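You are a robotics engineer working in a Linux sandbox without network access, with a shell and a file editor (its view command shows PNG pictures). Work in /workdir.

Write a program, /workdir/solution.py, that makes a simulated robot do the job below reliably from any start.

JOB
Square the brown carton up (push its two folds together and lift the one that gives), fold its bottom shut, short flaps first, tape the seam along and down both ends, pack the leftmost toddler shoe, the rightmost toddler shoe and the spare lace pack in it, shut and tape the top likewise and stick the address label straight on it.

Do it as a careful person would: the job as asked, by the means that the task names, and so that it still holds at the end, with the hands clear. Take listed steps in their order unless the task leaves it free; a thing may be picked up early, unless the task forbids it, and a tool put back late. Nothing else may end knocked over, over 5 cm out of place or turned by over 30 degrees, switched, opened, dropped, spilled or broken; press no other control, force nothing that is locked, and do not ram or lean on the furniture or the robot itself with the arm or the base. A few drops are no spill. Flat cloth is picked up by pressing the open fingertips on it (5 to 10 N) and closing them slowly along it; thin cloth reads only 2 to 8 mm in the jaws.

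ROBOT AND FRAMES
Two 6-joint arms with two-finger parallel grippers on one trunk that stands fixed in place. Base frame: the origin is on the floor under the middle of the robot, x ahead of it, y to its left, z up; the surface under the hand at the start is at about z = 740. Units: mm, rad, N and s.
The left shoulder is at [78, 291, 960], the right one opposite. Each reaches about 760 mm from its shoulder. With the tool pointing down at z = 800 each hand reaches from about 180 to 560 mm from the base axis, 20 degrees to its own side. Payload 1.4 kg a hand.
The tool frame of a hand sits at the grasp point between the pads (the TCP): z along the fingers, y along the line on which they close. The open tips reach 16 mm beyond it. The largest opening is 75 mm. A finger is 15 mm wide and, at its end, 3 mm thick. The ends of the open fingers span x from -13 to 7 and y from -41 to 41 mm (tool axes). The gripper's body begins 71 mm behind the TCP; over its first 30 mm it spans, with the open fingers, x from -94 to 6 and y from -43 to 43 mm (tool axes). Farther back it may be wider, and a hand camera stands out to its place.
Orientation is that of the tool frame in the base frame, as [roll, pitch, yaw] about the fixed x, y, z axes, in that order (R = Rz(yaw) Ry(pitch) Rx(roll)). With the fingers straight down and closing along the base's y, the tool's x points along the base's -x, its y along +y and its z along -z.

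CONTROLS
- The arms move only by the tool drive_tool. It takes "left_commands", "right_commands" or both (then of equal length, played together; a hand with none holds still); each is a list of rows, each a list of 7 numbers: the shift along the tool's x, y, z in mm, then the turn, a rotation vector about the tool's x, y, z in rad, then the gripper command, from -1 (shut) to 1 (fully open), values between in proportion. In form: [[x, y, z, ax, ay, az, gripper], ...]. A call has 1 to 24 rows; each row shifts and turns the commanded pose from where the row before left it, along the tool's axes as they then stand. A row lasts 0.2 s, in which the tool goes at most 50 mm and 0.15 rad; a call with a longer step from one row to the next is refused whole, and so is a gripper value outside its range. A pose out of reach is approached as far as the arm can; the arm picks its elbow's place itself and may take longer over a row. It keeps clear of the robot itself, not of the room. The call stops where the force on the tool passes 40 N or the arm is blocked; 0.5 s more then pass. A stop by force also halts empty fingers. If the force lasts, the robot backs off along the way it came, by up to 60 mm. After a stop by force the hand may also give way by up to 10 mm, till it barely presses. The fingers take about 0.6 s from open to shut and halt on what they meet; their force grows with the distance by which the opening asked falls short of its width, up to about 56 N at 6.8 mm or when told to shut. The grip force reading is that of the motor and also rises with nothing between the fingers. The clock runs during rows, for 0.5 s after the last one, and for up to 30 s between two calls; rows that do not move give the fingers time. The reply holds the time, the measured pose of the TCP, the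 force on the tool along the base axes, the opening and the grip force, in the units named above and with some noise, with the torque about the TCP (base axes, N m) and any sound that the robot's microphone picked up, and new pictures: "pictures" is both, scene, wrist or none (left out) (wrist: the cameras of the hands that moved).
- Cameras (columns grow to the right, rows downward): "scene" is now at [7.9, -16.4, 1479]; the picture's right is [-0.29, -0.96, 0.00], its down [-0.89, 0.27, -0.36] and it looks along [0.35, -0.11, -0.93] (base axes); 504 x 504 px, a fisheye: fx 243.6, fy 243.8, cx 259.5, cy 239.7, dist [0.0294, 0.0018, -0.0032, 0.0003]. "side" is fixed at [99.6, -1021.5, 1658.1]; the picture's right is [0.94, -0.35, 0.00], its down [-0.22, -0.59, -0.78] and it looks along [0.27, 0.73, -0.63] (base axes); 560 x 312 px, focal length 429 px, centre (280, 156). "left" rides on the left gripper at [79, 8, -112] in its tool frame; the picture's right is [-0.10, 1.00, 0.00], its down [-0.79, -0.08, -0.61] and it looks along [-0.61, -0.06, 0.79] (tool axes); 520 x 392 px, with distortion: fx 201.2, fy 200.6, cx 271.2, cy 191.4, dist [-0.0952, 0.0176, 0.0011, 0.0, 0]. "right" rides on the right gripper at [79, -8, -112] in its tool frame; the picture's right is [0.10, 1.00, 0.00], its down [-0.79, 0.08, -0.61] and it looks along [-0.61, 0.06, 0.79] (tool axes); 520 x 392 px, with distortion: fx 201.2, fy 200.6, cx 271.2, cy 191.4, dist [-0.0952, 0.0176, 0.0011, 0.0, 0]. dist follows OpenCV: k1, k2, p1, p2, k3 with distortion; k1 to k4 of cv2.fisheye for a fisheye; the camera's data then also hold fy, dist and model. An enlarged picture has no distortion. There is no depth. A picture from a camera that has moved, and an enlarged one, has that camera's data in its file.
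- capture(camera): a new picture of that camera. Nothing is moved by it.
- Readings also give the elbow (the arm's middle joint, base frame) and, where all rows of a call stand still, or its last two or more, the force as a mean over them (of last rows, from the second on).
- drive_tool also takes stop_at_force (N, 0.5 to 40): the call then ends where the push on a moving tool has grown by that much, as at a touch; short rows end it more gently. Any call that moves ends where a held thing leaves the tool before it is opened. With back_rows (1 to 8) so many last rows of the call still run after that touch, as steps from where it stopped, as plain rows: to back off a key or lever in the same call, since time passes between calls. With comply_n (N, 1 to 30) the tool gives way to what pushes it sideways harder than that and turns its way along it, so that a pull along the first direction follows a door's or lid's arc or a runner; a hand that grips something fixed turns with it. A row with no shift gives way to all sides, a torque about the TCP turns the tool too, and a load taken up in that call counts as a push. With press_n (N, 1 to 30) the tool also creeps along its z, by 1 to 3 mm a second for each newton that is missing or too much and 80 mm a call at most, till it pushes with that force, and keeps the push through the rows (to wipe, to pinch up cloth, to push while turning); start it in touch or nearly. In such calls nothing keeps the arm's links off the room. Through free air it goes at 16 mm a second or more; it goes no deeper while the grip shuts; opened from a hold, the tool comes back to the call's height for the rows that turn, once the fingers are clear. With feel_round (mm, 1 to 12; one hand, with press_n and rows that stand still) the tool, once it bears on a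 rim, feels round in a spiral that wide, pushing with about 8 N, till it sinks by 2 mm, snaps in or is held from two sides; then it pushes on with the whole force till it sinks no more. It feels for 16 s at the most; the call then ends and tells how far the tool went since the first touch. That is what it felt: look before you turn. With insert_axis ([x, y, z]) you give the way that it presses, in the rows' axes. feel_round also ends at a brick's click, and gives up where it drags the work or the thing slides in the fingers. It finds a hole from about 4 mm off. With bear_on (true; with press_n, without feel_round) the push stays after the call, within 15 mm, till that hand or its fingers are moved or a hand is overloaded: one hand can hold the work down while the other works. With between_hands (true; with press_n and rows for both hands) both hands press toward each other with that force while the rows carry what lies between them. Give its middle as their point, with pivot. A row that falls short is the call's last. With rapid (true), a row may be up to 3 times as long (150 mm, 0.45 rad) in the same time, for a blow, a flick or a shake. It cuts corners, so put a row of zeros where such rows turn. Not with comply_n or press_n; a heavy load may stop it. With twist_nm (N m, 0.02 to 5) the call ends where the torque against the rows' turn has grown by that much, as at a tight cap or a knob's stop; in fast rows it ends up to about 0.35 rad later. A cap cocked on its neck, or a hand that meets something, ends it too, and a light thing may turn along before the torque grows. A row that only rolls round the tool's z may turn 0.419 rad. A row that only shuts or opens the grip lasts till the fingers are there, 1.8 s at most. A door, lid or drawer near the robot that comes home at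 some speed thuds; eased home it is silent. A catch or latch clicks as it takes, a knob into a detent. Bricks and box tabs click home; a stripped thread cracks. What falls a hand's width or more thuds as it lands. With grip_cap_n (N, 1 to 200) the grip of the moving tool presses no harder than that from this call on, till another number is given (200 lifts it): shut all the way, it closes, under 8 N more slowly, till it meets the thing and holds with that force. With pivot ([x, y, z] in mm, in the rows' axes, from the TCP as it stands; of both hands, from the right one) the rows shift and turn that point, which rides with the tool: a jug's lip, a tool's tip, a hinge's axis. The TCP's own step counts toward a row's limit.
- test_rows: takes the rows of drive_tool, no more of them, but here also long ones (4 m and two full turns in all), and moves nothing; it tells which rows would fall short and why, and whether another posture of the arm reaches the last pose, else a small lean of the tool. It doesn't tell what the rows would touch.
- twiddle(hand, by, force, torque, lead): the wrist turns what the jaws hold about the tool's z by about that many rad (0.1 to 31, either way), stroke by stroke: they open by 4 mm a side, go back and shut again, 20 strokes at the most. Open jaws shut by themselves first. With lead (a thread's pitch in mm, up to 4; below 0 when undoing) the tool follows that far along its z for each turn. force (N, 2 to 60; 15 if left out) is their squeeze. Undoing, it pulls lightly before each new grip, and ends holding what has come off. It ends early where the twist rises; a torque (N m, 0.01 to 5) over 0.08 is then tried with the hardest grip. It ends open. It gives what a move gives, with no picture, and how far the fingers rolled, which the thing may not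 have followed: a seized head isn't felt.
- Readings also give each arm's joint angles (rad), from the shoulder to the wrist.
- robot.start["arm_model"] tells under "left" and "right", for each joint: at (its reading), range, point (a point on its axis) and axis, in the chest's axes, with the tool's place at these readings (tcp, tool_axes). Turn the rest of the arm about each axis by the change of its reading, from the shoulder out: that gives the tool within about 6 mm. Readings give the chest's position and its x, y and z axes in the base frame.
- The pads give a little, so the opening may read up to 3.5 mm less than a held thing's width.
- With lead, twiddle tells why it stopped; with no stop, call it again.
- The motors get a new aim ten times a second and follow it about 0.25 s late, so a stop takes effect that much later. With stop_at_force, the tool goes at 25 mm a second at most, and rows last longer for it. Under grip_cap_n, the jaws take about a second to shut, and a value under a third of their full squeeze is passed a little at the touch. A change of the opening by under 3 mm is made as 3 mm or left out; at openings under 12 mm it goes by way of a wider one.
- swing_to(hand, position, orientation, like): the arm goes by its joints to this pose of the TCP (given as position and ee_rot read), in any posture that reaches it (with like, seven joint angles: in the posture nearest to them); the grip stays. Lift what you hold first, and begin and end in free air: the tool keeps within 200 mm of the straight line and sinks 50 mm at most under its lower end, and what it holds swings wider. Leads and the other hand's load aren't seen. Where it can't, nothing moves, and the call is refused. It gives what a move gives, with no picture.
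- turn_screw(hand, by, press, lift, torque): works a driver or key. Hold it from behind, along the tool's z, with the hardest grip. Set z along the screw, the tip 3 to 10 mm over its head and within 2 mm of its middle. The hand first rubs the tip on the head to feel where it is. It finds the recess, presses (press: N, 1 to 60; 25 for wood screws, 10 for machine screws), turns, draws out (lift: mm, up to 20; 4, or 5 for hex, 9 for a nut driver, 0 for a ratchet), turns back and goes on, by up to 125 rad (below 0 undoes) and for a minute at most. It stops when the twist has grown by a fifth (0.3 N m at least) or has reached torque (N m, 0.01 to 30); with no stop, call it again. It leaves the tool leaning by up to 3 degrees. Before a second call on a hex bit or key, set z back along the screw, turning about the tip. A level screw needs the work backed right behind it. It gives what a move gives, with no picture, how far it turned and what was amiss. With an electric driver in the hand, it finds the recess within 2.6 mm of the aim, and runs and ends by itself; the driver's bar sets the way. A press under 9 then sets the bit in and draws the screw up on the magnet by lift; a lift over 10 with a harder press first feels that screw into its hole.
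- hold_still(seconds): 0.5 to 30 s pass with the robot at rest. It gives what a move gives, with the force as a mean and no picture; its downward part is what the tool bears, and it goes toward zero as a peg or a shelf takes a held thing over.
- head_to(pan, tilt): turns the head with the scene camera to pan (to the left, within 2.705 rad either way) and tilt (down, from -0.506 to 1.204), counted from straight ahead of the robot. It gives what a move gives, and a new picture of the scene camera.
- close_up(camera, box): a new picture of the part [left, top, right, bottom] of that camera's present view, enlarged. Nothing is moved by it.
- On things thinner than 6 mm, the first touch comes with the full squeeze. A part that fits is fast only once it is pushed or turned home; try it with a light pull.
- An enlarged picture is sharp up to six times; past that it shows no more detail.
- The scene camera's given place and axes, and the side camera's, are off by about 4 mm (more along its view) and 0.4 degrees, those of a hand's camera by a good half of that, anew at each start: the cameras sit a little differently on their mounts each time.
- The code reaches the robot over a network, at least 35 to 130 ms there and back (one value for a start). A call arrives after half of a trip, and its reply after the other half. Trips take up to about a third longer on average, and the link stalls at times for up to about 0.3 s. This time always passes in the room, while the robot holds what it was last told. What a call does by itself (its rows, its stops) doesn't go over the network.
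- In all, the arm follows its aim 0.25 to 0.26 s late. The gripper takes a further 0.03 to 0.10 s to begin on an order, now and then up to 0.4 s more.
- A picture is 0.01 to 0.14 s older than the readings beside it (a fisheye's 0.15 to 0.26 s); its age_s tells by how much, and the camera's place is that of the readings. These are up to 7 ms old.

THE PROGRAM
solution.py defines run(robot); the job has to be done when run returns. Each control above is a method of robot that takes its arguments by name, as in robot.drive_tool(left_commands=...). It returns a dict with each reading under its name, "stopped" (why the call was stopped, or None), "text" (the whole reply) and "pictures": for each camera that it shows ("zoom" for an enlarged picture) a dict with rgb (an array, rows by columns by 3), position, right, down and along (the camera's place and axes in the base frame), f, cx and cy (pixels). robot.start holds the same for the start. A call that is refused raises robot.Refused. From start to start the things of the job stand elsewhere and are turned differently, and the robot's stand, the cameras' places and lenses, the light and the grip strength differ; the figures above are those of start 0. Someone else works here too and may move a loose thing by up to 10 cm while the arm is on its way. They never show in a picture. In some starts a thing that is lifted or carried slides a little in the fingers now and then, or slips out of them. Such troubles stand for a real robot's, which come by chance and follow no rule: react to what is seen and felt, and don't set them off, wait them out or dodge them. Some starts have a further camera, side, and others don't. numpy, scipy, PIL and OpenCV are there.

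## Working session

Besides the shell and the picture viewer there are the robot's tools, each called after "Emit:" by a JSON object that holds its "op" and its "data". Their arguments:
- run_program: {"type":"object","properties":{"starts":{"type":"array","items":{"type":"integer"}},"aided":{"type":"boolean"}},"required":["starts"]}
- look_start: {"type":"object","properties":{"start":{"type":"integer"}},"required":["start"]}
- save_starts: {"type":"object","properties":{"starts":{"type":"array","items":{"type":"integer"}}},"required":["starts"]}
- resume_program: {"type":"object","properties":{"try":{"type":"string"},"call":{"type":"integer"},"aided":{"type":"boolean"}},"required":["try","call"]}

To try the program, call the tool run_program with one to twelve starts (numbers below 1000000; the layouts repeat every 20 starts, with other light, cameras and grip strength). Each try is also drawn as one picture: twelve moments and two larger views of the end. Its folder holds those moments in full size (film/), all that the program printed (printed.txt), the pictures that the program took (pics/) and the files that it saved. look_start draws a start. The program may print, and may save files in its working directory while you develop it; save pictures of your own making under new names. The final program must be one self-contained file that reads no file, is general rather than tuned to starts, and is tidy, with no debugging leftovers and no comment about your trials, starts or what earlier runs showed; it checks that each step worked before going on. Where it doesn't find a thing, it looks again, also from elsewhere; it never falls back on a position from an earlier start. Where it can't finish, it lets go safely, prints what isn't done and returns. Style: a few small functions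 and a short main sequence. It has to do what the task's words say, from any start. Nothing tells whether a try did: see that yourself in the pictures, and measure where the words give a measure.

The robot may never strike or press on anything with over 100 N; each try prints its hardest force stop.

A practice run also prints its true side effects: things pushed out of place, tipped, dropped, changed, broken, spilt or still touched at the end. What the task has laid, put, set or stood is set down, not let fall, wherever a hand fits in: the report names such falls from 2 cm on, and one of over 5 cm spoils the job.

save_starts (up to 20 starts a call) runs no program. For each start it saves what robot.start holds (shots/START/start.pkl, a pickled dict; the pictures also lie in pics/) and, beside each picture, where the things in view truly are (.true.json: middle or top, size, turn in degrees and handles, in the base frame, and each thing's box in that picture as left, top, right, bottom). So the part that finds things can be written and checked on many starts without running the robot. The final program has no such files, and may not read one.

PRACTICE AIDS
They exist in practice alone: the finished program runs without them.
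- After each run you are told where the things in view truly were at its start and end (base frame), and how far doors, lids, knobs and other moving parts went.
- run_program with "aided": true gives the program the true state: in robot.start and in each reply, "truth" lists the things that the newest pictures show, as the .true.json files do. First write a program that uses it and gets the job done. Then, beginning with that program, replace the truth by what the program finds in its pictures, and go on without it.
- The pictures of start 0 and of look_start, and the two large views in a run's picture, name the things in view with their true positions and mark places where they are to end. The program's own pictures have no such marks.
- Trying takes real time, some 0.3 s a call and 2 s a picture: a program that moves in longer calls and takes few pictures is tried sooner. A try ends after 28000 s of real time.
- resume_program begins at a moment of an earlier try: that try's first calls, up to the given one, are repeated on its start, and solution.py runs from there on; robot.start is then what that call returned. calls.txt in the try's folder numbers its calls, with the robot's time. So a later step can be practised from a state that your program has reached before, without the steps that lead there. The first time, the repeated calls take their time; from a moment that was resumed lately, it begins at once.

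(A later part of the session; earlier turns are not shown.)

View /workdir/v/a.png

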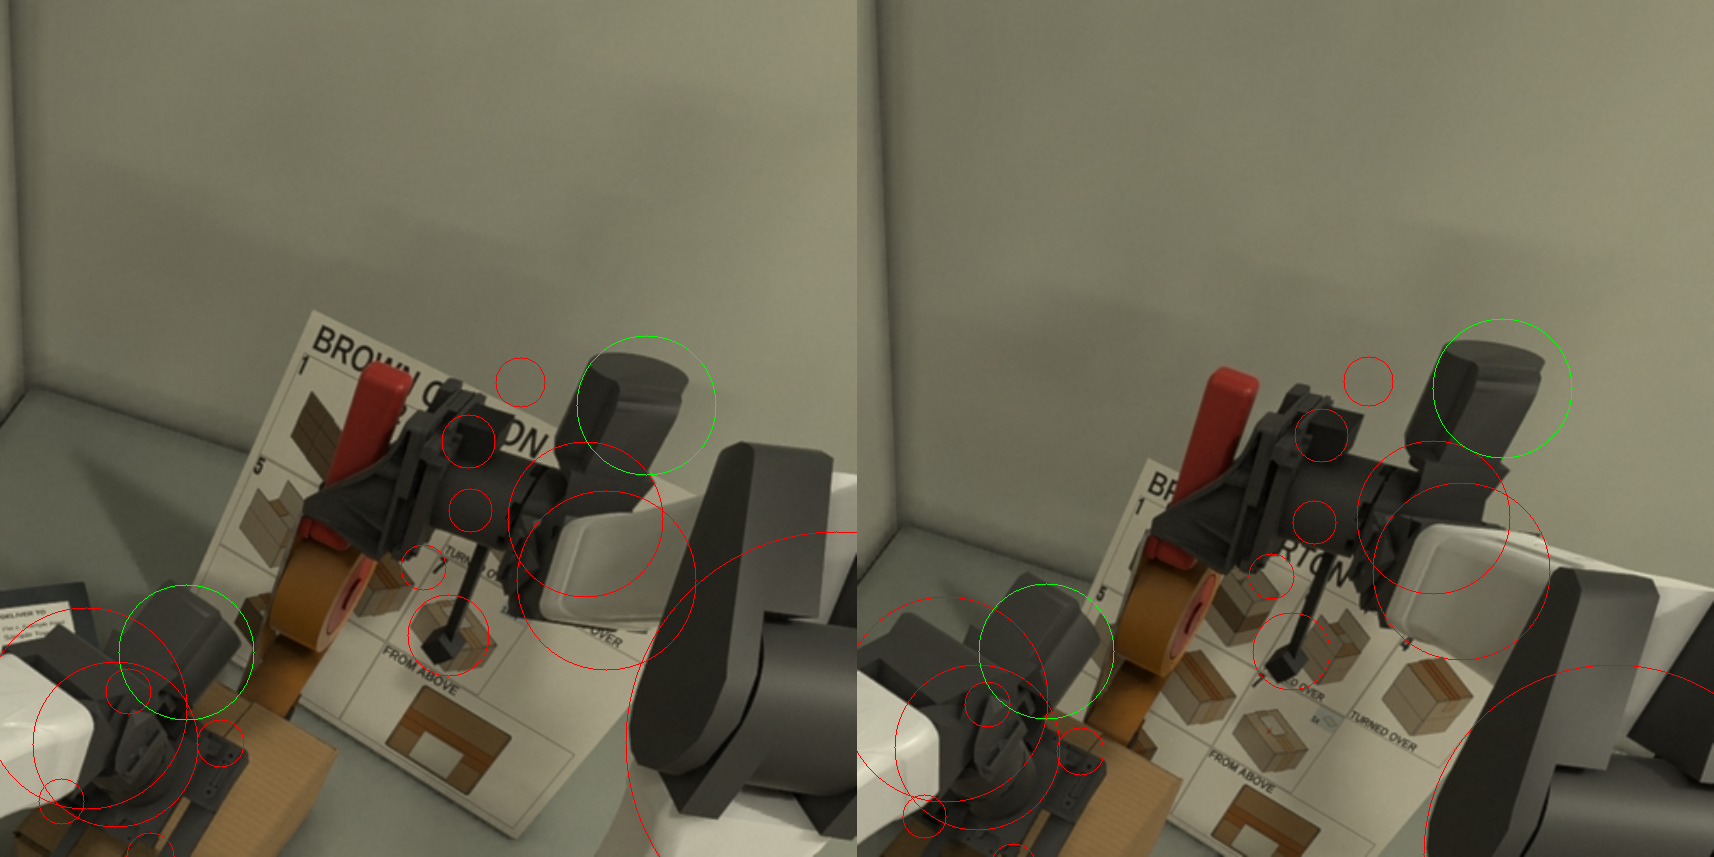

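```bash
cd /workdir; wc -l sol/*.py; cat sol/a_base.py
```

```text
  366 sol/a_base.py
  434 sol/b_see.py
  185 sol/c_flat.py
  305 sol/d_box.py
  193 sol/e_tape.py
   75 sol/f_pack.py
  108 sol/g_label.py
   71 sol/h_run.py
 1737 total
"""Set up, tape, pack, shut and label a carton with two arms. Units: mm, N, degrees (joints in rad)."""
import re
from collections import namedtuple
from contextlib import suppress

import cv2
import numpy as np
from scipy.ndimage import correlate
from scipy.optimize import least_squares, minimize
from scipy.spatial.transform import Rotation

TABLE = 740.0
X, Y, Z = np.eye(3)
NIL = np.zeros(3)
TIP = np.array([-3.0, 0.0, 13.0])    # middle of the shut fingertips, tool axes

# The tool's point `at` is to be at `point` and push with `push` there; jaw is the opening (None: as it is).
Goal = namedtuple("Goal", "point turn jaw push at", defaults=(None, NIL, TIP))


class Trouble(Exception):
    """A step did not work."""


# ---------------------------------------------------------------- geometry

def vec(*values):
    return np.array(values, float)


def unit(v):
    return v / np.linalg.norm(v)


def sin(deg):
    return np.sin(np.radians(deg))


def cos(deg):
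    return np.cos(np.radians(deg))


def heading(deg):
    return vec(cos(deg), sin(deg), 0)


def bearing(v):
    return np.degrees(np.arctan2(v[1], v[0]))


def wrap(deg, period=360):
    return (deg + period / 2) % period - period / 2


def spin(axis, deg):
    """Matrix of a turn about a unit axis."""
    k = np.array([[0, -axis[2], axis[1]], [axis[2], 0, -axis[0]], [-axis[1], axis[0], 0]])
    return np.eye(3) + sin(deg) * k + (1 - cos(deg)) * k @ k


def turn_between(one, other):
    return Rotation.from_matrix(one.T @ other).as_rotvec()


def tool(fingers, camera):
    """Tool axes from the way that the fingers point and the side that the camera is on."""
    z = unit(fingers)
    x = unit(camera - z * (camera @ z))
    return np.c_[x, np.cross(z, x), z]


def slant(toward, deg):
    """Straight down, swung by deg toward a level direction."""
    return toward * sin(deg) - Z * cos(deg)


class Frame:
    """An upright frame: its origin and the heading of its x axis."""

    def __init__(self, x, y, z, deg):
        self.origin, self.deg, self.turn = vec(x, y, z), deg, spin(Z, deg)

    def at(self, points):
        return self.origin + np.asarray(points) @ self.turn.T

    def local(self, points):
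        return (points - self.origin) @ self.turn

    def moved(self, *by):
        return Frame(*self.at(by), self.deg)

    def turned(self, deg):
        return Frame(*self.origin, self.deg + deg)

    def toward(self, other, part):
        return Frame(*self.origin + (other.origin - self.origin) * part, self.deg + (other.deg - self.deg) * part)

    def apart(self, other):
        """About how far the corners of a carton go from one frame to the other."""
        return np.hypot(*(other.origin - self.origin)[:2]) + 2.5 * abs(other.deg - self.deg)

    def goal(self, point, turn, jaw=None, push=NIL, at=TIP):
        return Goal(self.at(point), self.turn @ turn, jaw, self.turn @ push, at)


def grid(*axes):
    return np.stack(np.meshgrid(*axes, indexing="ij"), -1).reshape(-1, len(axes)).astype(float)


def patch(x0, x1, y0, y1, z=0):
    """Points all over a level rectangle."""
    return grid(np.linspace(x0, x1, 2 + int(x1 - x0) // 25), np.linspace(y0, y1, 2 + int(y1 - y0) // 25), [z])


# ---------------------------------------------------------------- arms

SIDE = {"left": 1, "right": -1}
SHOULDER = {"left": vec(60, 300, 960), "right": vec(60, -300, 960)}
UPPER_ARM, FOREARM, FOREARM_BEND, WRIST = 264.0, np.hypot(245, 60), np.arctan2(60, 245), 74.0
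WRIST_TO_TCP = vec(44, 0, 166.3)
HAND_CORNERS = np.r_[[vec(79, 0, -114)], grid([-90, 2], [-39, 39], [-86])]     # the camera and the gripper's body
PLATE_CORNER = vec(165, 430, 860)
WALLS = []        # frames of the walls that have been seen; the room lies to the right of their x axes
HANGING = np.diag([-1.0, 1.0, -1.0])
LOW = vec(-2.58, -1.53, 0.40, -1.53, 0.04, -2.05)
HIGH = vec(3.01, 2.05, 3.05, 1.53, 3.10, 2.05)
STIFFNESS = vec(80, 80, 80, 10, 10, 10)               # N m / rad
FRICTION = vec(5, 10, 9, 7, 7, 6) / 1000              # how far a moving joint trails its command
FLAWLESS = np.zeros(11)       # an arm's flaws: what its joint readings are off by, and the shift and tilt of its foot


def foot(hand, flaws):
    """Where an arm's first joint is, and how it is tilted."""
    return SHOULDER[hand] + flaws[6:9], spin(X, flaws[9]) @ spin(Y, flaws[10])


def forward(hand, q, flaws=FLAWLESS):
    """TCP, tool axes, and a point and the direction of each joint's axis."""
    k, d, (base, tilt) = SIDE[hand], np.degrees(q) + flaws[:6], foot(hand, flaws)
    swivel = tilt @ spin(Z, -k * d[0])
    shoulder = base + swivel @ (20 * X)
    elbow = shoulder + swivel @ spin(Y, d[1]) @ (UPPER_ARM * Z)
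    knuckle = elbow + swivel @ spin(Y, d[1] + d[2] - 90) @ vec(245, 0, 60)
    pitched = swivel @ spin(Y, d[1] + d[2] + d[3] - 180)
    wrist = knuckle - pitched @ (WRIST * Z)
    yawed = pitched @ spin(X, k * (d[4] - 90))
    turn = yawed @ spin(Z, k * d[5]) @ HANGING
    points = np.array([base, shoulder, elbow, knuckle, wrist, wrist])
    axes = np.array([-k * tilt[:, 2], swivel[:, 1], swivel[:, 1], swivel[:, 1], k * pitched[:, 0], k * yawed[:, 2]])
    return wrist + turn @ WRIST_TO_TCP, turn, points, axes


def inverse(hand, tcp, turn, flaws=FLAWLESS):
    """Joint angles for a pose, whatever their ranges; too far out, the elbow comes out straight."""
    base, tilt = foot(hand, flaws)
    k, wrist = SIDE[hand], (tcp - turn @ WRIST_TO_TCP - base) @ tilt
    swivel = bearing(wrist)
    m = spin(Z, -swivel) @ tilt.T @ turn @ HANGING
    pitch = np.arctan2(m[0, 2], m[2, 2])
    out, up = np.hypot(*wrist[:2]) - 20 + WRIST * np.sin(pitch), wrist[2] + WRIST * np.cos(pitch)
    span = np.clip(np.hypot(out, up), 20, UPPER_ARM + FOREARM - 1e-3)
    lift = np.arctan2(out, up) - np.arccos((UPPER_ARM**2 + span**2 - FOREARM**2) / (2 * UPPER_ARM * span))
    elbow = np.pi + FOREARM_BEND - np.arccos((UPPER_ARM**2 + FOREARM**2 - span**2) / (2 * UPPER_ARM * FOREARM))
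    return vec(-k * np.radians(swivel), lift, elbow, wrap(pitch - lift - elbow + np.pi, 2 * np.pi),
               np.pi / 2 - k * np.arcsin(np.clip(m[1, 2], -1, 1)), k * np.arctan2(m[1, 0], m[1, 1])) - np.radians(flaws[:6])


def arm_balls(tcp, turn, points):
    """Middles and radii of balls round the elbow, the wrist and the hand."""
    return np.r_[points[2:5], tcp + HAND_CORNERS @ turn.T], vec(80, 55, 52, 33, 17, 17, 17, 17)


def outside(beyond):
    """How far points are from a block, by how far they are beyond its faces."""
    return np.linalg.norm(beyond.clip(0), axis=1) + beyond.max(1).clip(None, 0)


def overlaps(tcp, turn, points):
    """By how much an arm comes too near to the head's mast, the plate that it stands on, and the walls."""
    links = np.r_[np.linspace(points[2], points[3], 5), points[4:5]]
    balls, radii = arm_balls(tcp, turn, points)
    gaps = outside(np.c_[balls[:, 0], abs(balls[:, 1]), balls[:, 2]] - PLATE_CORNER) - radii
    return vec(101 - np.hypot(links[:, 0] + 35, links[:, 1]).min(), -gaps.min(),
               *[(wall.local(balls)[:, 1] + radii).max() for wall in WALLS]).clip(0)


def posture(hand, goal, flaws=FLAWLESS):
    """Joint angles for a goal; near a limit the tool leans about its point as little as needed."""
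    q, low, high = inverse(hand, goal.point - goal.turn @ goal.at, goal.turn, flaws), LOW + 0.06, HIGH - 0.06
    if (q > low).all() and (q < high).all() and not overlaps(*forward(hand, q, flaws)[:3]).any():
        return q

    def miss(q):
        tcp, turn, points, _ = forward(hand, q, flaws)
        return np.r_[tcp + turn @ goal.at - goal.point, 15 * turn_between(goal.turn, turn), overlaps(tcp, turn, points) / 3]
    fit = least_squares(miss, np.clip(q, low + 0.05, high - 0.05), bounds=(low, high), xtol=1e-5)
    if np.linalg.norm(fit.fun[:3]) > 8:
        raise Trouble(f"the {hand} hand can't reach {goal.point.round()}")
    return fit.x


def lean(hand, goal):
    """By how many degrees the tool has to lean to get to a goal."""
    try:
        return np.degrees(np.linalg.norm(turn_between(goal.turn, forward(hand, posture(hand, goal))[1])))
    except Trouble:
        return 180


def jacobian(hand, q, at):
    """Metres that the tool's point `at` moves for each rad of each joint."""
    tcp, turn, points, axes = forward(hand, q)
    return np.cross(axes, tcp + turn @ at - points).T / 1000


class Arm:
    """What one soft arm has been told, and what it takes to make it land or push where it should."""

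    def __init__(self, hand, reading):
        self.hand, self.flaws = hand, FLAWLESS
        self.read(reading)
        self.jaw = np.clip(self.opening, 0, 75)
        self.load = (NIL, 0.0)        # where a held thing's weight acts (tool axes), and how much
        self.source = None            # the goal at which it was taken
        self.restart()

    def read(self, reply):
        turn = Rotation.from_euler("xyz", reply[self.hand + "_ee_rot"]).as_matrix()
        self.angles = inverse(self.hand, vec(*reply[self.hand + "_position"]), turn)
        self.tcp, self.turn = forward(self.hand, self.angles, self.flaws)[:2]
        self.opening, self.joints = reply[self.hand + "_grip_width"], reply[self.hand + "_joint angles"]

    def restart(self):
        self.goal = Goal(self.place(), self.turn)
        self.wish = self.told = self.angles
        self.rub, self.trim = np.zeros(6), NIL

    def place(self, at=TIP):
        return self.tcp + self.turn @ at

    def miss(self):
        return self.goal.point - self.place(self.goal.at)

    def aim(self, goal):
        """Joint command for a goal: its posture, plus what the push, the load and the friction take."""
        q = posture(self.hand, goal, self.flaws)
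        torque = jacobian(self.hand, q, goal.at).T @ (goal.push + self.trim)
        torque += jacobian(self.hand, q, self.load[0]).T @ (Z * self.load[1])
        wish = q + torque / STIFFNESS
        self.rub = np.clip(self.rub + (wish - self.wish) / 0.006, -1, 1)
        self.goal, self.wish, self.jaw = goal, wish, self.jaw if goal.jaw is None else goal.jaw
        return np.clip(wish + self.rub * FRICTION, LOW + 0.01, HIGH - 0.01)

    def line_to(self, goal, count):
        """Goals on the straight way to a goal, turned as the joints would have it."""
        start, end = posture(self.hand, self.goal, self.flaws), posture(self.hand, goal, self.flaws)
        tcp, turn = forward(self.hand, start, self.flaws)[:2]
        return [goal._replace(point=point, turn=forward(self.hand, q, self.flaws)[1]) for point, q in
                zip(np.linspace(tcp + turn @ goal.at, goal.point, count + 1), np.linspace(start, end, count + 1))][1:-1] + [goal]

    def rows_to(self, q, count):
        poses = [forward(self.hand, self.told + (q - self.told) * i / count)[:2] for i in range(count + 1)]
        return [[*(r0.T @ (p1 - p0)), *turn_between(r0, r1), self.jaw / 37.5 - 1]
                for (p0, r0), (p1, r1) in zip(poses, poses[1:])]

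    def strain(self):
        """The force that the arm spends on top of the goal's push, by how far it is off."""
        j = jacobian(self.hand, self.angles, self.goal.at)
        return self.trim + np.linalg.solve(j / STIFFNESS @ j.T, self.miss() / 1000)

    def learn(self, most):
        trim = 0.25 * self.trim + 0.75 * self.strain()
        self.trim = trim * min(1, most / (np.linalg.norm(trim) + 1e-9))


class Arms:
    def __init__(self, robot):
        self.robot = robot
        self.left, self.right = Arm("left", robot.start), Arm("right", robot.start)
        self.heard, self.astray = "", set()

    def __getitem__(self, hand):
        return getattr(self, hand)

    def call(self, name, **arguments):
        try:
            reply = getattr(self.robot, name)(**arguments)
        except self.robot.Refused as refusal:
            raise Trouble(f"{name} was refused: {refusal}")
        if "left_position" in reply:
            self.left.read(reply)
            self.right.read(reply)
        return reply

    def drive(self, rows, **options):
        self.heard = ""
        for first in range(0, len(next(iter(rows.values()))), 24):
            commands = {f"{hand}_commands": np.array(r[first:first + 24]).tolist() for hand, r in rows.items()}
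            reply = self.call("drive_tool", pictures="none", **commands, **options)
            self.heard += reply["text"].partition("heard:")[2]
            short = [float(mm) for mm in re.findall(r"short by ([\d.]+) mm", reply["text"])]
            if reply["stopped"] or short:
                self.astray |= rows.keys()
            if reply["stopped"] or sum(short) > 12:
                for hand in rows:
                    self[hand].restart()
                raise Trouble(reply["stopped"] or "an arm fell short")

    def regain(self):
        """Rows count from the last command, so an arm that fell short of one is given it anew."""
        while self.astray:
            arm = self[self.astray.pop()]
            tcp, turn = forward(arm.hand, arm.told)[:2]
            self.call("swing_to", hand=arm.hand, position=tcp.tolist(), like=list(arm.joints),
                      orientation=Rotation.from_matrix(turn).as_euler("xyz").tolist())

    def move(self, *steps, speed=30, wait=0, trim=0):
        """Go through steps, each {hand: Goal}, at speed mm a row. With trim, what was missed at the end
        is made up for in the following moves, by so many newtons at most."""
        hands = [hand for hand in SIDE if any(hand in step for step in steps)]
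        rows = {hand: [] for hand in hands}
        for hand in hands if not trim else ():
            self[hand].trim = NIL
        for step in steps:
            aims = {h: self[h].aim(step[h]) if h in step else self[h].told for h in hands}
            count = 1
            while True:
                part = np.array([self[h].rows_to(aims[h], count) for h in hands])
                over = max(np.linalg.norm(part[..., :3], axis=2).max() / speed,
                           np.linalg.norm(part[..., 3:6], axis=2).max() / min(0.145, 0.03 + speed / 250))
                if over <= 1:
                    break
                count = max(count + 1, int(count * over))
            for hand, more in zip(hands, part):
                rows[hand] += more.tolist()
                self[hand].told = aims[hand]
        for hand in hands:
            rows[hand] += [[0] * 6 + rows[hand][-1][6:]] * wait
        self.drive(rows)
        for hand in hands if trim else ():
            self[hand].learn(trim)

    def travel(self, step, speed=45):
        """Go a long way in free air."""
        lines = {hand: self[hand].line_to(goal, 7) for hand, goal in step.items()}
        self.move(*[dict(zip(lines, goals)) for goals in zip(*lines.values())], speed=speed)

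    def settle(self, step, speed=20, within=2.5):
        """Go to a step in free air and correct the landing."""
        for hand in step:
            self[hand].trim = NIL
        for _ in range(3):
            self.move(step, speed=speed, trim=4)
            if all(np.linalg.norm(self[hand].miss()) < within for hand in step):
                break

    def shift(self, speed=20, **by):
        """Shift hands from their last goals, and stop pushing."""
        self.move({h: self[h].goal._replace(point=self[h].goal.point + d, push=NIL) for h, d in by.items()},
                  speed=speed)

    def grip(self, hand, jaw, most=200):
        """Open or shut the jaws where the hand is, and tell the opening."""
        self[hand].jaw = jaw
        self.drive({hand: [[0] * 6 + [jaw / 37.5 - 1]] * 3}, grip_cap_n=most)
        return self[hand].opening
```

```bash
cd /workdir; cat sol/b_see.py
```

```text
# ---------------------------------------------------------------- shapes
# A shape is a list of convex parts, each given by its points.

ON_SIDE, ON_FLAPS, ON_END, ON_BOTTOM = TABLE + vec(88, 136, 124, 54.5)      # heights of the middle of the carton
TOP = 54.5


def block(x0, x1, y0, y1, z0, z1):
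    return grid([x0, x1], [y0, y1], [z0, z1])


def drum(x, y, radius, *heights):
    return np.array([vec(x, y, z) + radius * heading(deg) for z in heights for deg in range(0, 360, 20)])


def on_flap(side, deg, out, along=0, off=0):
    """A point on an upper flap that is folded in by deg, and the flap's outward normal."""
    short = abs(side[0])
    hinge = side * (120 if short else 85) + Z * (46.6 if short else 51)
    normal = side * cos(deg) + Z * sin(deg)
    return hinge + (Z * cos(deg) - side * sin(deg)) * out + vec(-side[1], side[0], 0) * along + normal * off, normal


def carton_shape(height, shear, flaps):
    """The walls, and the left, right, back and front flaps. The x axis runs along the seam, toward the right hand."""
    parts = []
    for side, deg in zip((-X, X, Y, -Y), flaps):
        along = vec(122 * side[1], 87 * side[0], 0)
        hinge, tip = on_flap(side, 0, 0, 0, 3.5)[0], on_flap(side, deg, 86, 0, 3)[0]
        foot = hinge * [1, 1, 0] - Z * (TOP if height in (ON_END, ON_BOTTOM) else hinge[2] + 86)
        parts += [hinge + grid([-1, 0, 1], [0, 0.5, 1]) @ [along, end - hinge] for end in (foot, tip)]
    parts = np.array(parts) @ np.array([X, heading(90 - shear), Z])
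    return parts @ spin(X, -90 * (height == ON_SIDE)) @ spin(Y, 90 * (height == ON_END))


# ---------------------------------------------------------------- pictures

MOUNTING = vec(4, 4, 8, 0.007, 0.007, 0.007)       # about how far off a camera sits, in mm and rad


def above(values, limit, blur):
    """1 well above a limit, -1 well below it."""
    return np.clip((values - limit) / blur, -1, 1)


class Picture:
    """Colours are logarithms, counted from the table's, so that shadows and colour casts drop out."""

    def __init__(self, data):
        self.told = vec(*data["position"]), Rotation.from_matrix(np.c_[data["right"], data["down"], data["along"]])
        self.focus, self.centre = vec(data["f"], data.get("fy", data["f"])), vec(data["cx"], data["cy"]) - 0.5
        self.fisheye, self.dist = data.get("model") == "fisheye", data.get("dist", np.zeros(4))
        self.logs = 100 * np.log(cv2.GaussianBlur(data["rgb"].astype("float32"), (0, 0), 1) + 1.5)
        self.hidden = np.zeros(self.logs.shape[:2], bool)
        self.remount(np.zeros(6))

    def remount(self, error):
        eye, turn = self.told
        self.eye, self.axes = eye + turn.apply(error[:3]), (turn * Rotation.from_rotvec(error[3:])).as_matrix()

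    def ride(self, hand, q, flaws, error):
        """Move a hand's camera from where the joint readings q put it to where it is on an arm with flaws."""
        (read, axes), (tcp, turn) = forward(hand, q)[:2], forward(hand, q, flaws)[:2]
        self.remount(error)
        self.eye, self.axes = tcp + turn @ axes.T @ (self.eye - read), turn @ axes.T @ self.axes

    def hits(self, sights, heights):
        """Where rays, given in the camera's axes, come down to these heights."""
        rays = sights @ self.axes.T
        return self.eye + rays * (heights - self.eye[2]) / rays[:, 2:]

    def table_colour(self, area):
        logs = self.sample(self.logs, area).reshape(-1, 3)
        logs = logs[logs[:, 1] > np.percentile(logs[logs[:, 1] > 0, 1], 80) - 70]
        warm = logs[:, 0] - logs[:, 2]
        level = np.percentile(warm, 25)
        for _ in range(5):
            level = warm[abs(warm - level) < 4].mean()
        return logs[abs(warm - level) < 4].mean(0)

    def balance(self, table):
        red, green, blue = cv2.split(self.logs - table)
        self.warm, self.red, self.yellow, self.light = red - blue, red - green, green - blue, green

    def pixels(self, points):
        seen = (points - self.eye) @ self.axes
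        off = np.linalg.norm(seen[..., :2], axis=-1, keepdims=True) + 1e-9
        r = np.arctan2(off, seen[..., 2:])
        r = r if self.fisheye else np.tan(r.clip(0, 1.3))
        return seen[..., :2] / off * r * (1 + self.dist[0] * r**2 + self.dist[1] * r**4) * self.focus + self.centre

    def sample(self, layer, points):
        return cv2.remap(layer.astype("float32"), self.pixels(points).astype("float32"), None, cv2.INTER_LINEAR)

    def cover(self, shape):
        mask = np.zeros(self.hidden.shape, "uint8")
        for part in shape:
            cv2.fillConvexPoly(mask, cv2.convexHull((self.pixels(part) * 16).astype("int32")), 1, shift=4)
        return mask

    def judge(self, looks):
        """How much each pixel speaks for a thing; what the robot may hide doesn't speak against it."""
        evidence = looks(self)
        return np.where(self.hidden, evidence.clip(0), evidence).astype("float32")

    def fit(self, looks, shape, start, steps, trust=0):
        """Vary a shape's numbers till it covers what looks like the thing; tell them, and how well it does.
        A step away from the start has to gain more than `trust` pixels."""
        evidence, free = self.judge(looks), np.zeros(len(start))

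        def loss(free):
            return trust * free @ free - np.vdot(evidence, self.cover(shape(*start + free * steps)))
        for size in (1, -0.5, 0.2):
            simplex = np.r_[[free], free + size * np.eye(len(free))]
            free = minimize(loss, free, method="Nelder-Mead", options={"initial_simplex": simplex, "xatol": 0.03, "fatol": 50}).x
        mask = self.cover(shape(*start + free * steps))
        inside, rim = evidence[mask > 0], evidence[cv2.dilate(mask, np.ones((21, 21))) > mask]
        return start + free * steps, inside.clip(0).sum() / (abs(inside).sum() + rim.clip(0).sum() + 0.1 * mask.sum() + 1)


def like_carton(p):
    return np.minimum.reduce([above(p.warm, 32, 8), above(p.red, 13, 4), -above(p.warm, 92, 10).clip(0) + 1])


def like_shoe(p):
    busy = cv2.blur(np.minimum(abs(cv2.Laplacian(p.light, -1, ksize=3)), 20), (15, 15))
    return np.minimum.reduce([above(p.warm, 6, 3), -above(cv2.blur(p.warm, (15, 15)), 36, 6), above(busy, 5, 1)])


def like_pack(p):
    return np.minimum(-above(p.red, -22, 6), above(p.yellow, -15, 5))


def like_label(p):
    return np.minimum(above(p.light - cv2.erode(p.light, np.ones((61, 61))), 110, 20), -above(abs(p.warm - 8), 16, 4))


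def like_bright(p):
    blank = cv2.morphologyEx(p.light, cv2.MORPH_CLOSE, np.ones((7, 7)))
    return above(blank - cv2.GaussianBlur(blank, (0, 0), 8), 0, 20)


def like_paper(p):
    return np.minimum(-above(p.warm, 32, 8), above(cv2.morphologyEx(p.light, cv2.MORPH_CLOSE, np.ones((9, 9))), -10, 15))


def like_red(p):
    return above(p.red - p.yellow, 35, 15)


def like_tape(p):
    return np.minimum(above(p.yellow, 47, 8), above(p.red, 30, 6))


# A thing's frame is on the table under its middle, with x along it.
Kind = namedtuple("Kind", "name looks shape period")
FOLD = 205                                   # from the flat carton's middle to either fold
FLAT = Kind("flat carton", like_carton, [block(-FOLD, FOLD, -136, 136, 2, 11)], 180)
SHOE = Kind("shoe", like_shoe, [np.r_[drum(-50, 0, 21, 3, 20), drum(22, 0, 27, 3, 20), drum(52, 0, 19, 8, 25),
                                      drum(-55, 0, 13, 56), drum(-5, 0, 12, 60)]], 180)
PACK = Kind("lace pack", like_pack, [block(-37.5, 37.5, -22.5, 22.5, 0, 28)], 180)
SHEET = block(-57, 57, -38, 38, 0, 0)
LABEL = Kind("label", like_label, [SHEET + 75 * Z], 180)
STUCK = Kind("stuck label", like_paper, [SHEET + 2 * TOP * Z], 180)
GUN = Kind("tape gun", like_red, [drum(35, 10, 37, 56), block(-153, -25, -28.5, -6.5, 14, 44)], 360)
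FEEDER = block(-33, 87, -59, 59, 0, 75)
WHOLE_GUN = [drum(35, 10, 53, -25, 25), GUN.shape[1] - 29 * Z, block(80, 153, -60, -42, -25, 25)]

CELL = 4
MAP = grid(range(-160, 900, CELL), range(-800, 560, CELL), [TABLE]).reshape(265, 340, 3)


def cells(points):
    return ((points - MAP[0, 0])[..., 1::-1] / CELL).round().astype("int32")


def search(picture, kind, allowed):
    """The place on the table where a thing stands out best from what is round it."""
    height = np.concatenate(kind.shape)[:, 2].mean()
    plan, found = picture.sample(picture.judge(kind.looks), MAP + Z * height), []
    half = int(abs(np.concatenate(kind.shape)[:, :2]).max() * 1.2) // CELL + 6
    for deg in range(0, kind.period, 10):
        mask = np.zeros((2 * half + 1,) * 2, "float32")
        for part in kind.shape:
            cv2.fillConvexPoly(mask, cv2.convexHull(cells(part @ spin(Z, -deg) + MAP[half, half])), 1)
        rim = cv2.dilate(mask, np.ones((9, 9))) - cv2.dilate(mask, np.ones((3, 3)))
        score = cv2.filter2D(plan, -1, mask / mask.sum() - 0.6 * rim / rim.sum()) - 9 * ~allowed
        found.append((score.max(), *MAP.reshape(-1, 3)[score.argmax(), :2], deg))
    return max(found)


def around(point, within):
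    return np.linalg.norm((MAP - point)[..., :2], axis=2) < within


def locate(picture, kind, allowed, count):
    """The frames of up to so many things of a kind."""
    found = []
    for _ in range(count):
        score, x, y, deg = search(picture, kind, allowed)
        usual = -100 if kind is FLAT else bearing(vec(x, y, 0) - SHOULDER["left"])
        (x, y, deg), match = picture.fit(kind.looks, lambda x, y, deg: [Frame(x, y, TABLE, deg).at(p) for p in kind.shape],
                                         vec(x, y, usual + wrap(deg - usual, kind.period)), vec(10, 10, 6))
        thing = Frame(x, y, TABLE, deg)
        shown = min(np.average(picture.judge(kind.looks) > 0, weights=picture.cover([thing.at(p)]) + 1e-9) for p in kind.shape)
        seen(kind.name, picture, thing, score, match * (shown > 0.33))
        if score * match > 0.38 and shown > 0.33:
            found.append(thing)
            allowed = allowed & (np.linalg.norm(thing.local(MAP)[..., :2] / [110, 45], axis=2) > 1)
    return found


def fit_carton(picture, guess, flaps, turns=(0,)):
    """A frame for the carton, with its shear, its flaps' angles and how well it matches."""
    height = guess.origin[2]

    def shape(x, y, deg, shear=0, *angles):
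        return Frame(x, y, height, deg).at(carton_shape(height, shear, angles or flaps))
    rough = [picture.fit(like_carton, shape, vec(*guess.origin[:2], guess.deg + turn), vec(30, 30, 12)) for turn in turns]
    start = vec(*max(rough, key=lambda fit: fit[1])[0], 0, *flaps)
    fit, match = picture.fit(like_carton, shape, start, vec(6, 6, 3, 5, 12, 12, 12, 12), trust=25)
    box = Frame(*fit[:2], height, wrap(fit[2] + 60, 180) - 60)
    box.shear, box.flaps, box.match = fit[3], fit[4:], match
    seen("carton", picture, box, 1, match)
    return box


def mounting_error(picture):
    """How the head's camera truly sits, from the edges of the plate that the arms stand on."""
    front, side, top = PLATE_CORNER
    points = np.r_[grid([-75, front], range(-410, 411, 20), [top]), grid(range(-65, 156, 6), [-side, side], [top])]
    points = points[picture.sample(picture.hidden, points[None])[0] == 0]
    outward, offsets = np.where(abs(points[:, 1:2]) == side, Y, X), np.arange(-22, 22, 0.5)
    profiles = picture.sample(np.exp(picture.logs / 100), points[:, None] + outward[:, None] * offsets[:, None])
    contrast = np.linalg.norm(cv2.GaussianBlur(np.gradient(profiles, axis=1), (21, 1), 4), axis=2)
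    sights = (points + outward * offsets[contrast.argmax(1), None] - picture.eye) @ picture.axes

    def misfit(error):
        picture.remount(error * MOUNTING)
        return np.r_[((picture.hits(sights, top) - points) * outward).sum(1), 1.5 * error]
    return least_squares(misfit, np.zeros(6), loss="soft_l1").x * MOUNTING


def table_corner(picture, things):
    """The frame of the table's near left corner, with x along the wall. Wall and floor are a little redder than it."""
    plain = cv2.erode(np.uint8((abs(picture.red - 4) < 9) & (picture.light > -100)), np.ones((7, 7)))
    redness, step = np.where(plain, picture.red.clip(-2, 4) + 9, np.nan), np.repeat([[-1.0, 0, 1]], [5, 3, 5], axis=1)
    offsets, found = grid(range(-400, 400, 4), range(-400, 400, 4), [0]).reshape(200, 200, 3), []
    for deg in range(-75, 16):
        middle = Frame(500, 150, TABLE, deg)
        plan = middle.at(offsets)
        red = picture.sample(redness, plan)
        red[(red < 7) | (plan[..., 0] < 200)] = np.nan
        wall, front = (np.nan_to_num(correlate(red, kernel)) for kernel in (step, -step.T))
        score = (wall - 3)[::-1].cumsum(0)[::-1] + front.cumsum(1)
        for thing in middle.local(things):
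            score[(offsets[..., 0] > thing[0] - 25) | (offsets[..., 1] < thing[1] + 25)] = -np.inf
        found.append((score.max(), *plan.reshape(-1, 3)[score.argmax()], deg))
    return Frame(*max(found)[1:])


def flat_edges(picture, flat, within):
    """Points of the flat carton's rim, their outward ways, and the rays in which a picture shows them."""
    rim = np.r_[grid([-FOLD, FOLD], range(-120, 121, 15), [10]), grid(range(-190, 191, 20), [-136, 136], [11])]
    points, outward = flat.at(rim), np.trunc(rim / [FOLD, 136, 99]) @ flat.turn.T
    points[((picture.eye - points) * outward).sum(1) > 0, 2] = TABLE + 3
    offsets, step = np.arange(-within, within), np.repeat([[1, -1]], 9, axis=1) / 18
    profiles = picture.sample(picture.judge(like_carton) * ~picture.hidden, points[:, None] + outward[:, None] * offsets[:, None])
    contrast = cv2.filter2D(profiles, -1, step)
    sights = (points + outward * (offsets[contrast.argmax(1), None] - 0.5) - picture.eye) @ picture.axes
    return [values[contrast.max(1) > 0.75] for values in (points, outward, sights)]


def arm_flaws(hand, flat, views):
    """An arm's flaws and its camera's mounting error, from (picture, readings) of the flat carton,
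    and the part of its rim that fits them."""
    likely, free = vec(1, 1, 0.7, 3, 3, 3, 10, 10, 10, 2.5, 2.5, *MOUNTING * 0.55), np.zeros(17)

    def misfit(free):
        gaps = []
        for (picture, q), (points, outward, sights) in zip(views, edges):
            picture.ride(hand, q, *np.split(free * likely, [11]))
            gaps += [*((picture.hits(sights, points[:, 2:]) - points) * outward).sum(1)]
        return np.r_[np.arcsinh(np.array(gaps) / 1.5), 2 * free]
    for within in (75, 35, 20):
        edges = [flat_edges(picture, flat, within) for picture, _ in views]
        free = least_squares(misfit, free, ftol=1e-4).x
    return *np.split(free * likely, [11]), np.mean(abs(misfit(free)) < 1.7)


class Eyes:
    def __init__(self, arms):
        self.arms = arms
        self.turn_head(0)
        self.table = self.head.table_colour(MAP[105:205, 90:240])
        self.errors = {"scene": mounting_error(self.head), "left": np.zeros(6), "right": np.zeros(6)}
        self.turn_head(-0.25)
        self.tables = {hand: [] for hand in SIDE}
        self.corner = self.leaflet = self.clear = self.box = self.flaps = None
        self.places = {}        # where the things of each kind were last seen

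    def turn_head(self, pan):
        self.head = Picture(self.arms.call("head_to", pan=pan, tilt=1.15)["pictures"]["scene"])
        self.head.hidden = self.head.cover(self.robot_shape()[1:]) > 0

    def robot_shape(self):
        parts, girth = [block(-75, 170, -435, 435, 810, 860)], drum(0, 0, 50, -35, 35)
        for arm in (self.arms.left, self.arms.right):
            joints = forward(arm.hand, arm.angles, arm.flaws)[2]
            chain = [joints[0] - 70 * Z, *joints[1:5], arm.place(-25 * Z), arm.place(HAND_CORNERS[0]), joints[4]]
            parts += [np.r_[one + girth, other + girth] for one, other in zip(chain, chain[1:])]
        return parts

    def look(self, point, half):
        u, v = self.head.pixels(point).clip(half, len(self.head.logs) - half).astype(int).tolist()
        reply = self.arms.call("close_up", camera="scene", box=[u - half, v - half, u + half, v + half])
        picture = Picture(reply["pictures"]["zoom"])
        picture.remount(self.errors["scene"])
        picture.balance(self.table)
        picture.hidden = picture.cover(self.robot_shape()) > 0
        return picture

    def find(self, kind, near, within, count=1, picture=None):
        """Things of a kind, but for those that are packed. With no picture given, the head looks."""
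        allowed = around(near, within)
        if self.box and kind.name in GRASPS:
            allowed &= (abs(self.box.local(MAP)[..., :2]) > [135, 100]).any(2)
        return locate(picture or self.look(near, int(min(45 + within / 5, 125))), kind, allowed, count)

    def peek(self, hand, near):
        picture = Picture(self.arms.call("capture", camera=hand)["pictures"][hand])
        picture.ride(hand, self.arms[hand].angles, self.arms[hand].flaws, self.errors[hand])
        self.tables[hand].append(picture.table_colour(near * [1, 1, 0] + patch(-150, 300, -300, 300, TABLE)[None]))
        picture.balance(np.median(self.tables[hand], axis=0))
        picture.hidden = picture.light < -90
        return picture

    def carton_from(self, hand):
        """The carton's frame as a hand that is close to it sees it."""
        box, picture = self.box, self.peek(hand, self.box.origin)
        shape = carton_shape(box.origin[2], box.shear, box.flaps)
        by, match = picture.fit(like_carton, lambda *by: box.moved(*by).at(shape), NIL, vec(6, 6, 6), trust=25)
        seen("near", picture, by, 1, match)
        if match < 0.66 or np.linalg.norm(by) > 35:
            raise Trouble("the carton isn't where it was")
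        return box.moved(*by)

    def thing_from(self, hand, kind, thing):
        """A thing's frame as a hand that is close to it sees it, or None."""
        def looks(p):
            return cv2.morphologyEx(np.float32(kind.looks(p) * ~p.hidden), cv2.MORPH_CLOSE, np.ones((13, 13)))
        picture, place = self.peek(hand, thing.origin), vec(*thing.origin, thing.deg)
        for _ in range(2):
            place[2] = TABLE
            place, match = picture.fit(looks, lambda *at: [Frame(*at).at(p) for p in kind.shape], place, vec(12, 12, 4, 4), trust=12)
        place[2] = TABLE + np.clip((place[2] - TABLE) / 2, 0, 8 * (hand == "left"))
        seen(kind.name, picture, Frame(*place), 1, match)
        return Frame(*place) if match > 0.5 else None

    def label_from(self, hand, label):
        """The frame of the label on its feeder as a hand that is close to it sees it."""
        picture, place = self.peek(hand, label.origin), vec(*label.origin, label.deg)
        picture.hidden[:] = False
        for _ in range(3):
            place, match = picture.fit(like_bright, lambda *at: [Frame(*at).at(SHEET)], place, vec(8, 8, 8, 2), trust=10)
        print("   label from", label.local(place[:3]).round(), round(place[3] - label.deg, 1), round(match, 2))
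        if match < 0.55 or label.apart(Frame(*place)) > 45:
            raise Trouble("the label isn't where it was")
        return Frame(*place)

    def survey(self):
        """Find where the table ends and where the leaflet stands."""
        things = np.array([thing.origin for kind in (SHOE, PACK, LABEL) for thing in self.places[kind.name]])
        self.corner = table_corner(self.look(vec(480, 100, TABLE), 115), things)
        print("   corner", *self.corner.origin.round(), self.corner.deg)
        WALLS[:] = [self.corner]
        picture = self.look(vec(580, -330, TABLE), 120)
        paper = (abs(picture.warm - 13) < 9) & (picture.light > 0) & ~picture.hidden
        self.leaflet = cv2.blur(picture.sample(paper, MAP), (9, 9)) > 0.42
        self.chart()

    def chart(self):
        """Map how far each place of the table is from the leaflet and the things."""
        taken = self.leaflet.astype("uint8")
        for kind, shape in ((SHOE, SHOE.shape), (PACK, PACK.shape), (LABEL, [FEEDER]), (GUN, WHOLE_GUN)):
            for part in (thing.at(part) for thing in self.places[kind.name] for part in shape):
                cv2.fillConvexPoly(taken, cv2.convexHull(cells(part)), 1)
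        self.clear = CELL * (cv2.distanceTransform(1 - taken, cv2.DIST_L2, 5) - cv2.distanceTransform(taken, cv2.DIST_L2, 5))

    def room(self, points):
        columns, rows = cells(points).T
        return self.clear[rows, columns].min()

    def support(self, points):
        """How far points are from the table's front edge."""
        return self.corner.local(points)[..., 0].min()

    def carton(self, flaps=None, least_match=0.66):
        """The squared carton's frame."""
        self.flaps = flaps or self.flaps
        for half, turns in ((95, [0]), (130, [-35, 0, 35])):
            box = fit_carton(self.look(self.box.origin + 30 * Z, half), self.box, self.flaps, turns)
            if box.match > least_match:
                self.box = box
                return box
        raise Trouble("the carton isn't as it should be")

    def roller(self):
        """Where the roller of the gun in the right hand is."""
        arm = self.arms.right

        def place(points, along, across, deg):
            return arm.tcp + (in_hand(points + vec(along, 0, across)) @ spin(Y, deg)) @ arm.turn.T
        picture = self.look(arm.place(in_hand(NIL)), 80)
        picture.hidden &= picture.warm < 12
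        slip, match = picture.fit(lambda p: np.maximum(like_red(p), like_tape(p)), lambda *e: [place(p, *e) for p in WHOLE_GUN],
                                  NIL, vec(6, 6, 3), trust=40)
        seen("roller", picture, place(ROLLER, *slip), 1, match)
        if match < 0.45:
            raise Trouble("the tape gun isn't in the hand as it should be")
        return place(ROLLER, *slip)

    def tape_on(self, points):
        """The part of these points of the carton that has tape on it."""
        picture = self.look(self.box.at(points).mean(0), 65)
        tape = picture.sample(like_tape(picture), self.box.at(points)[None]) > 0
        print("   tape", "".join(".#"[int(t)] for t in tape[0, ::2]) if 0 < tape.mean() < 1 else tape.mean())
        return tape.mean()


def seen(*what):
    pass
```

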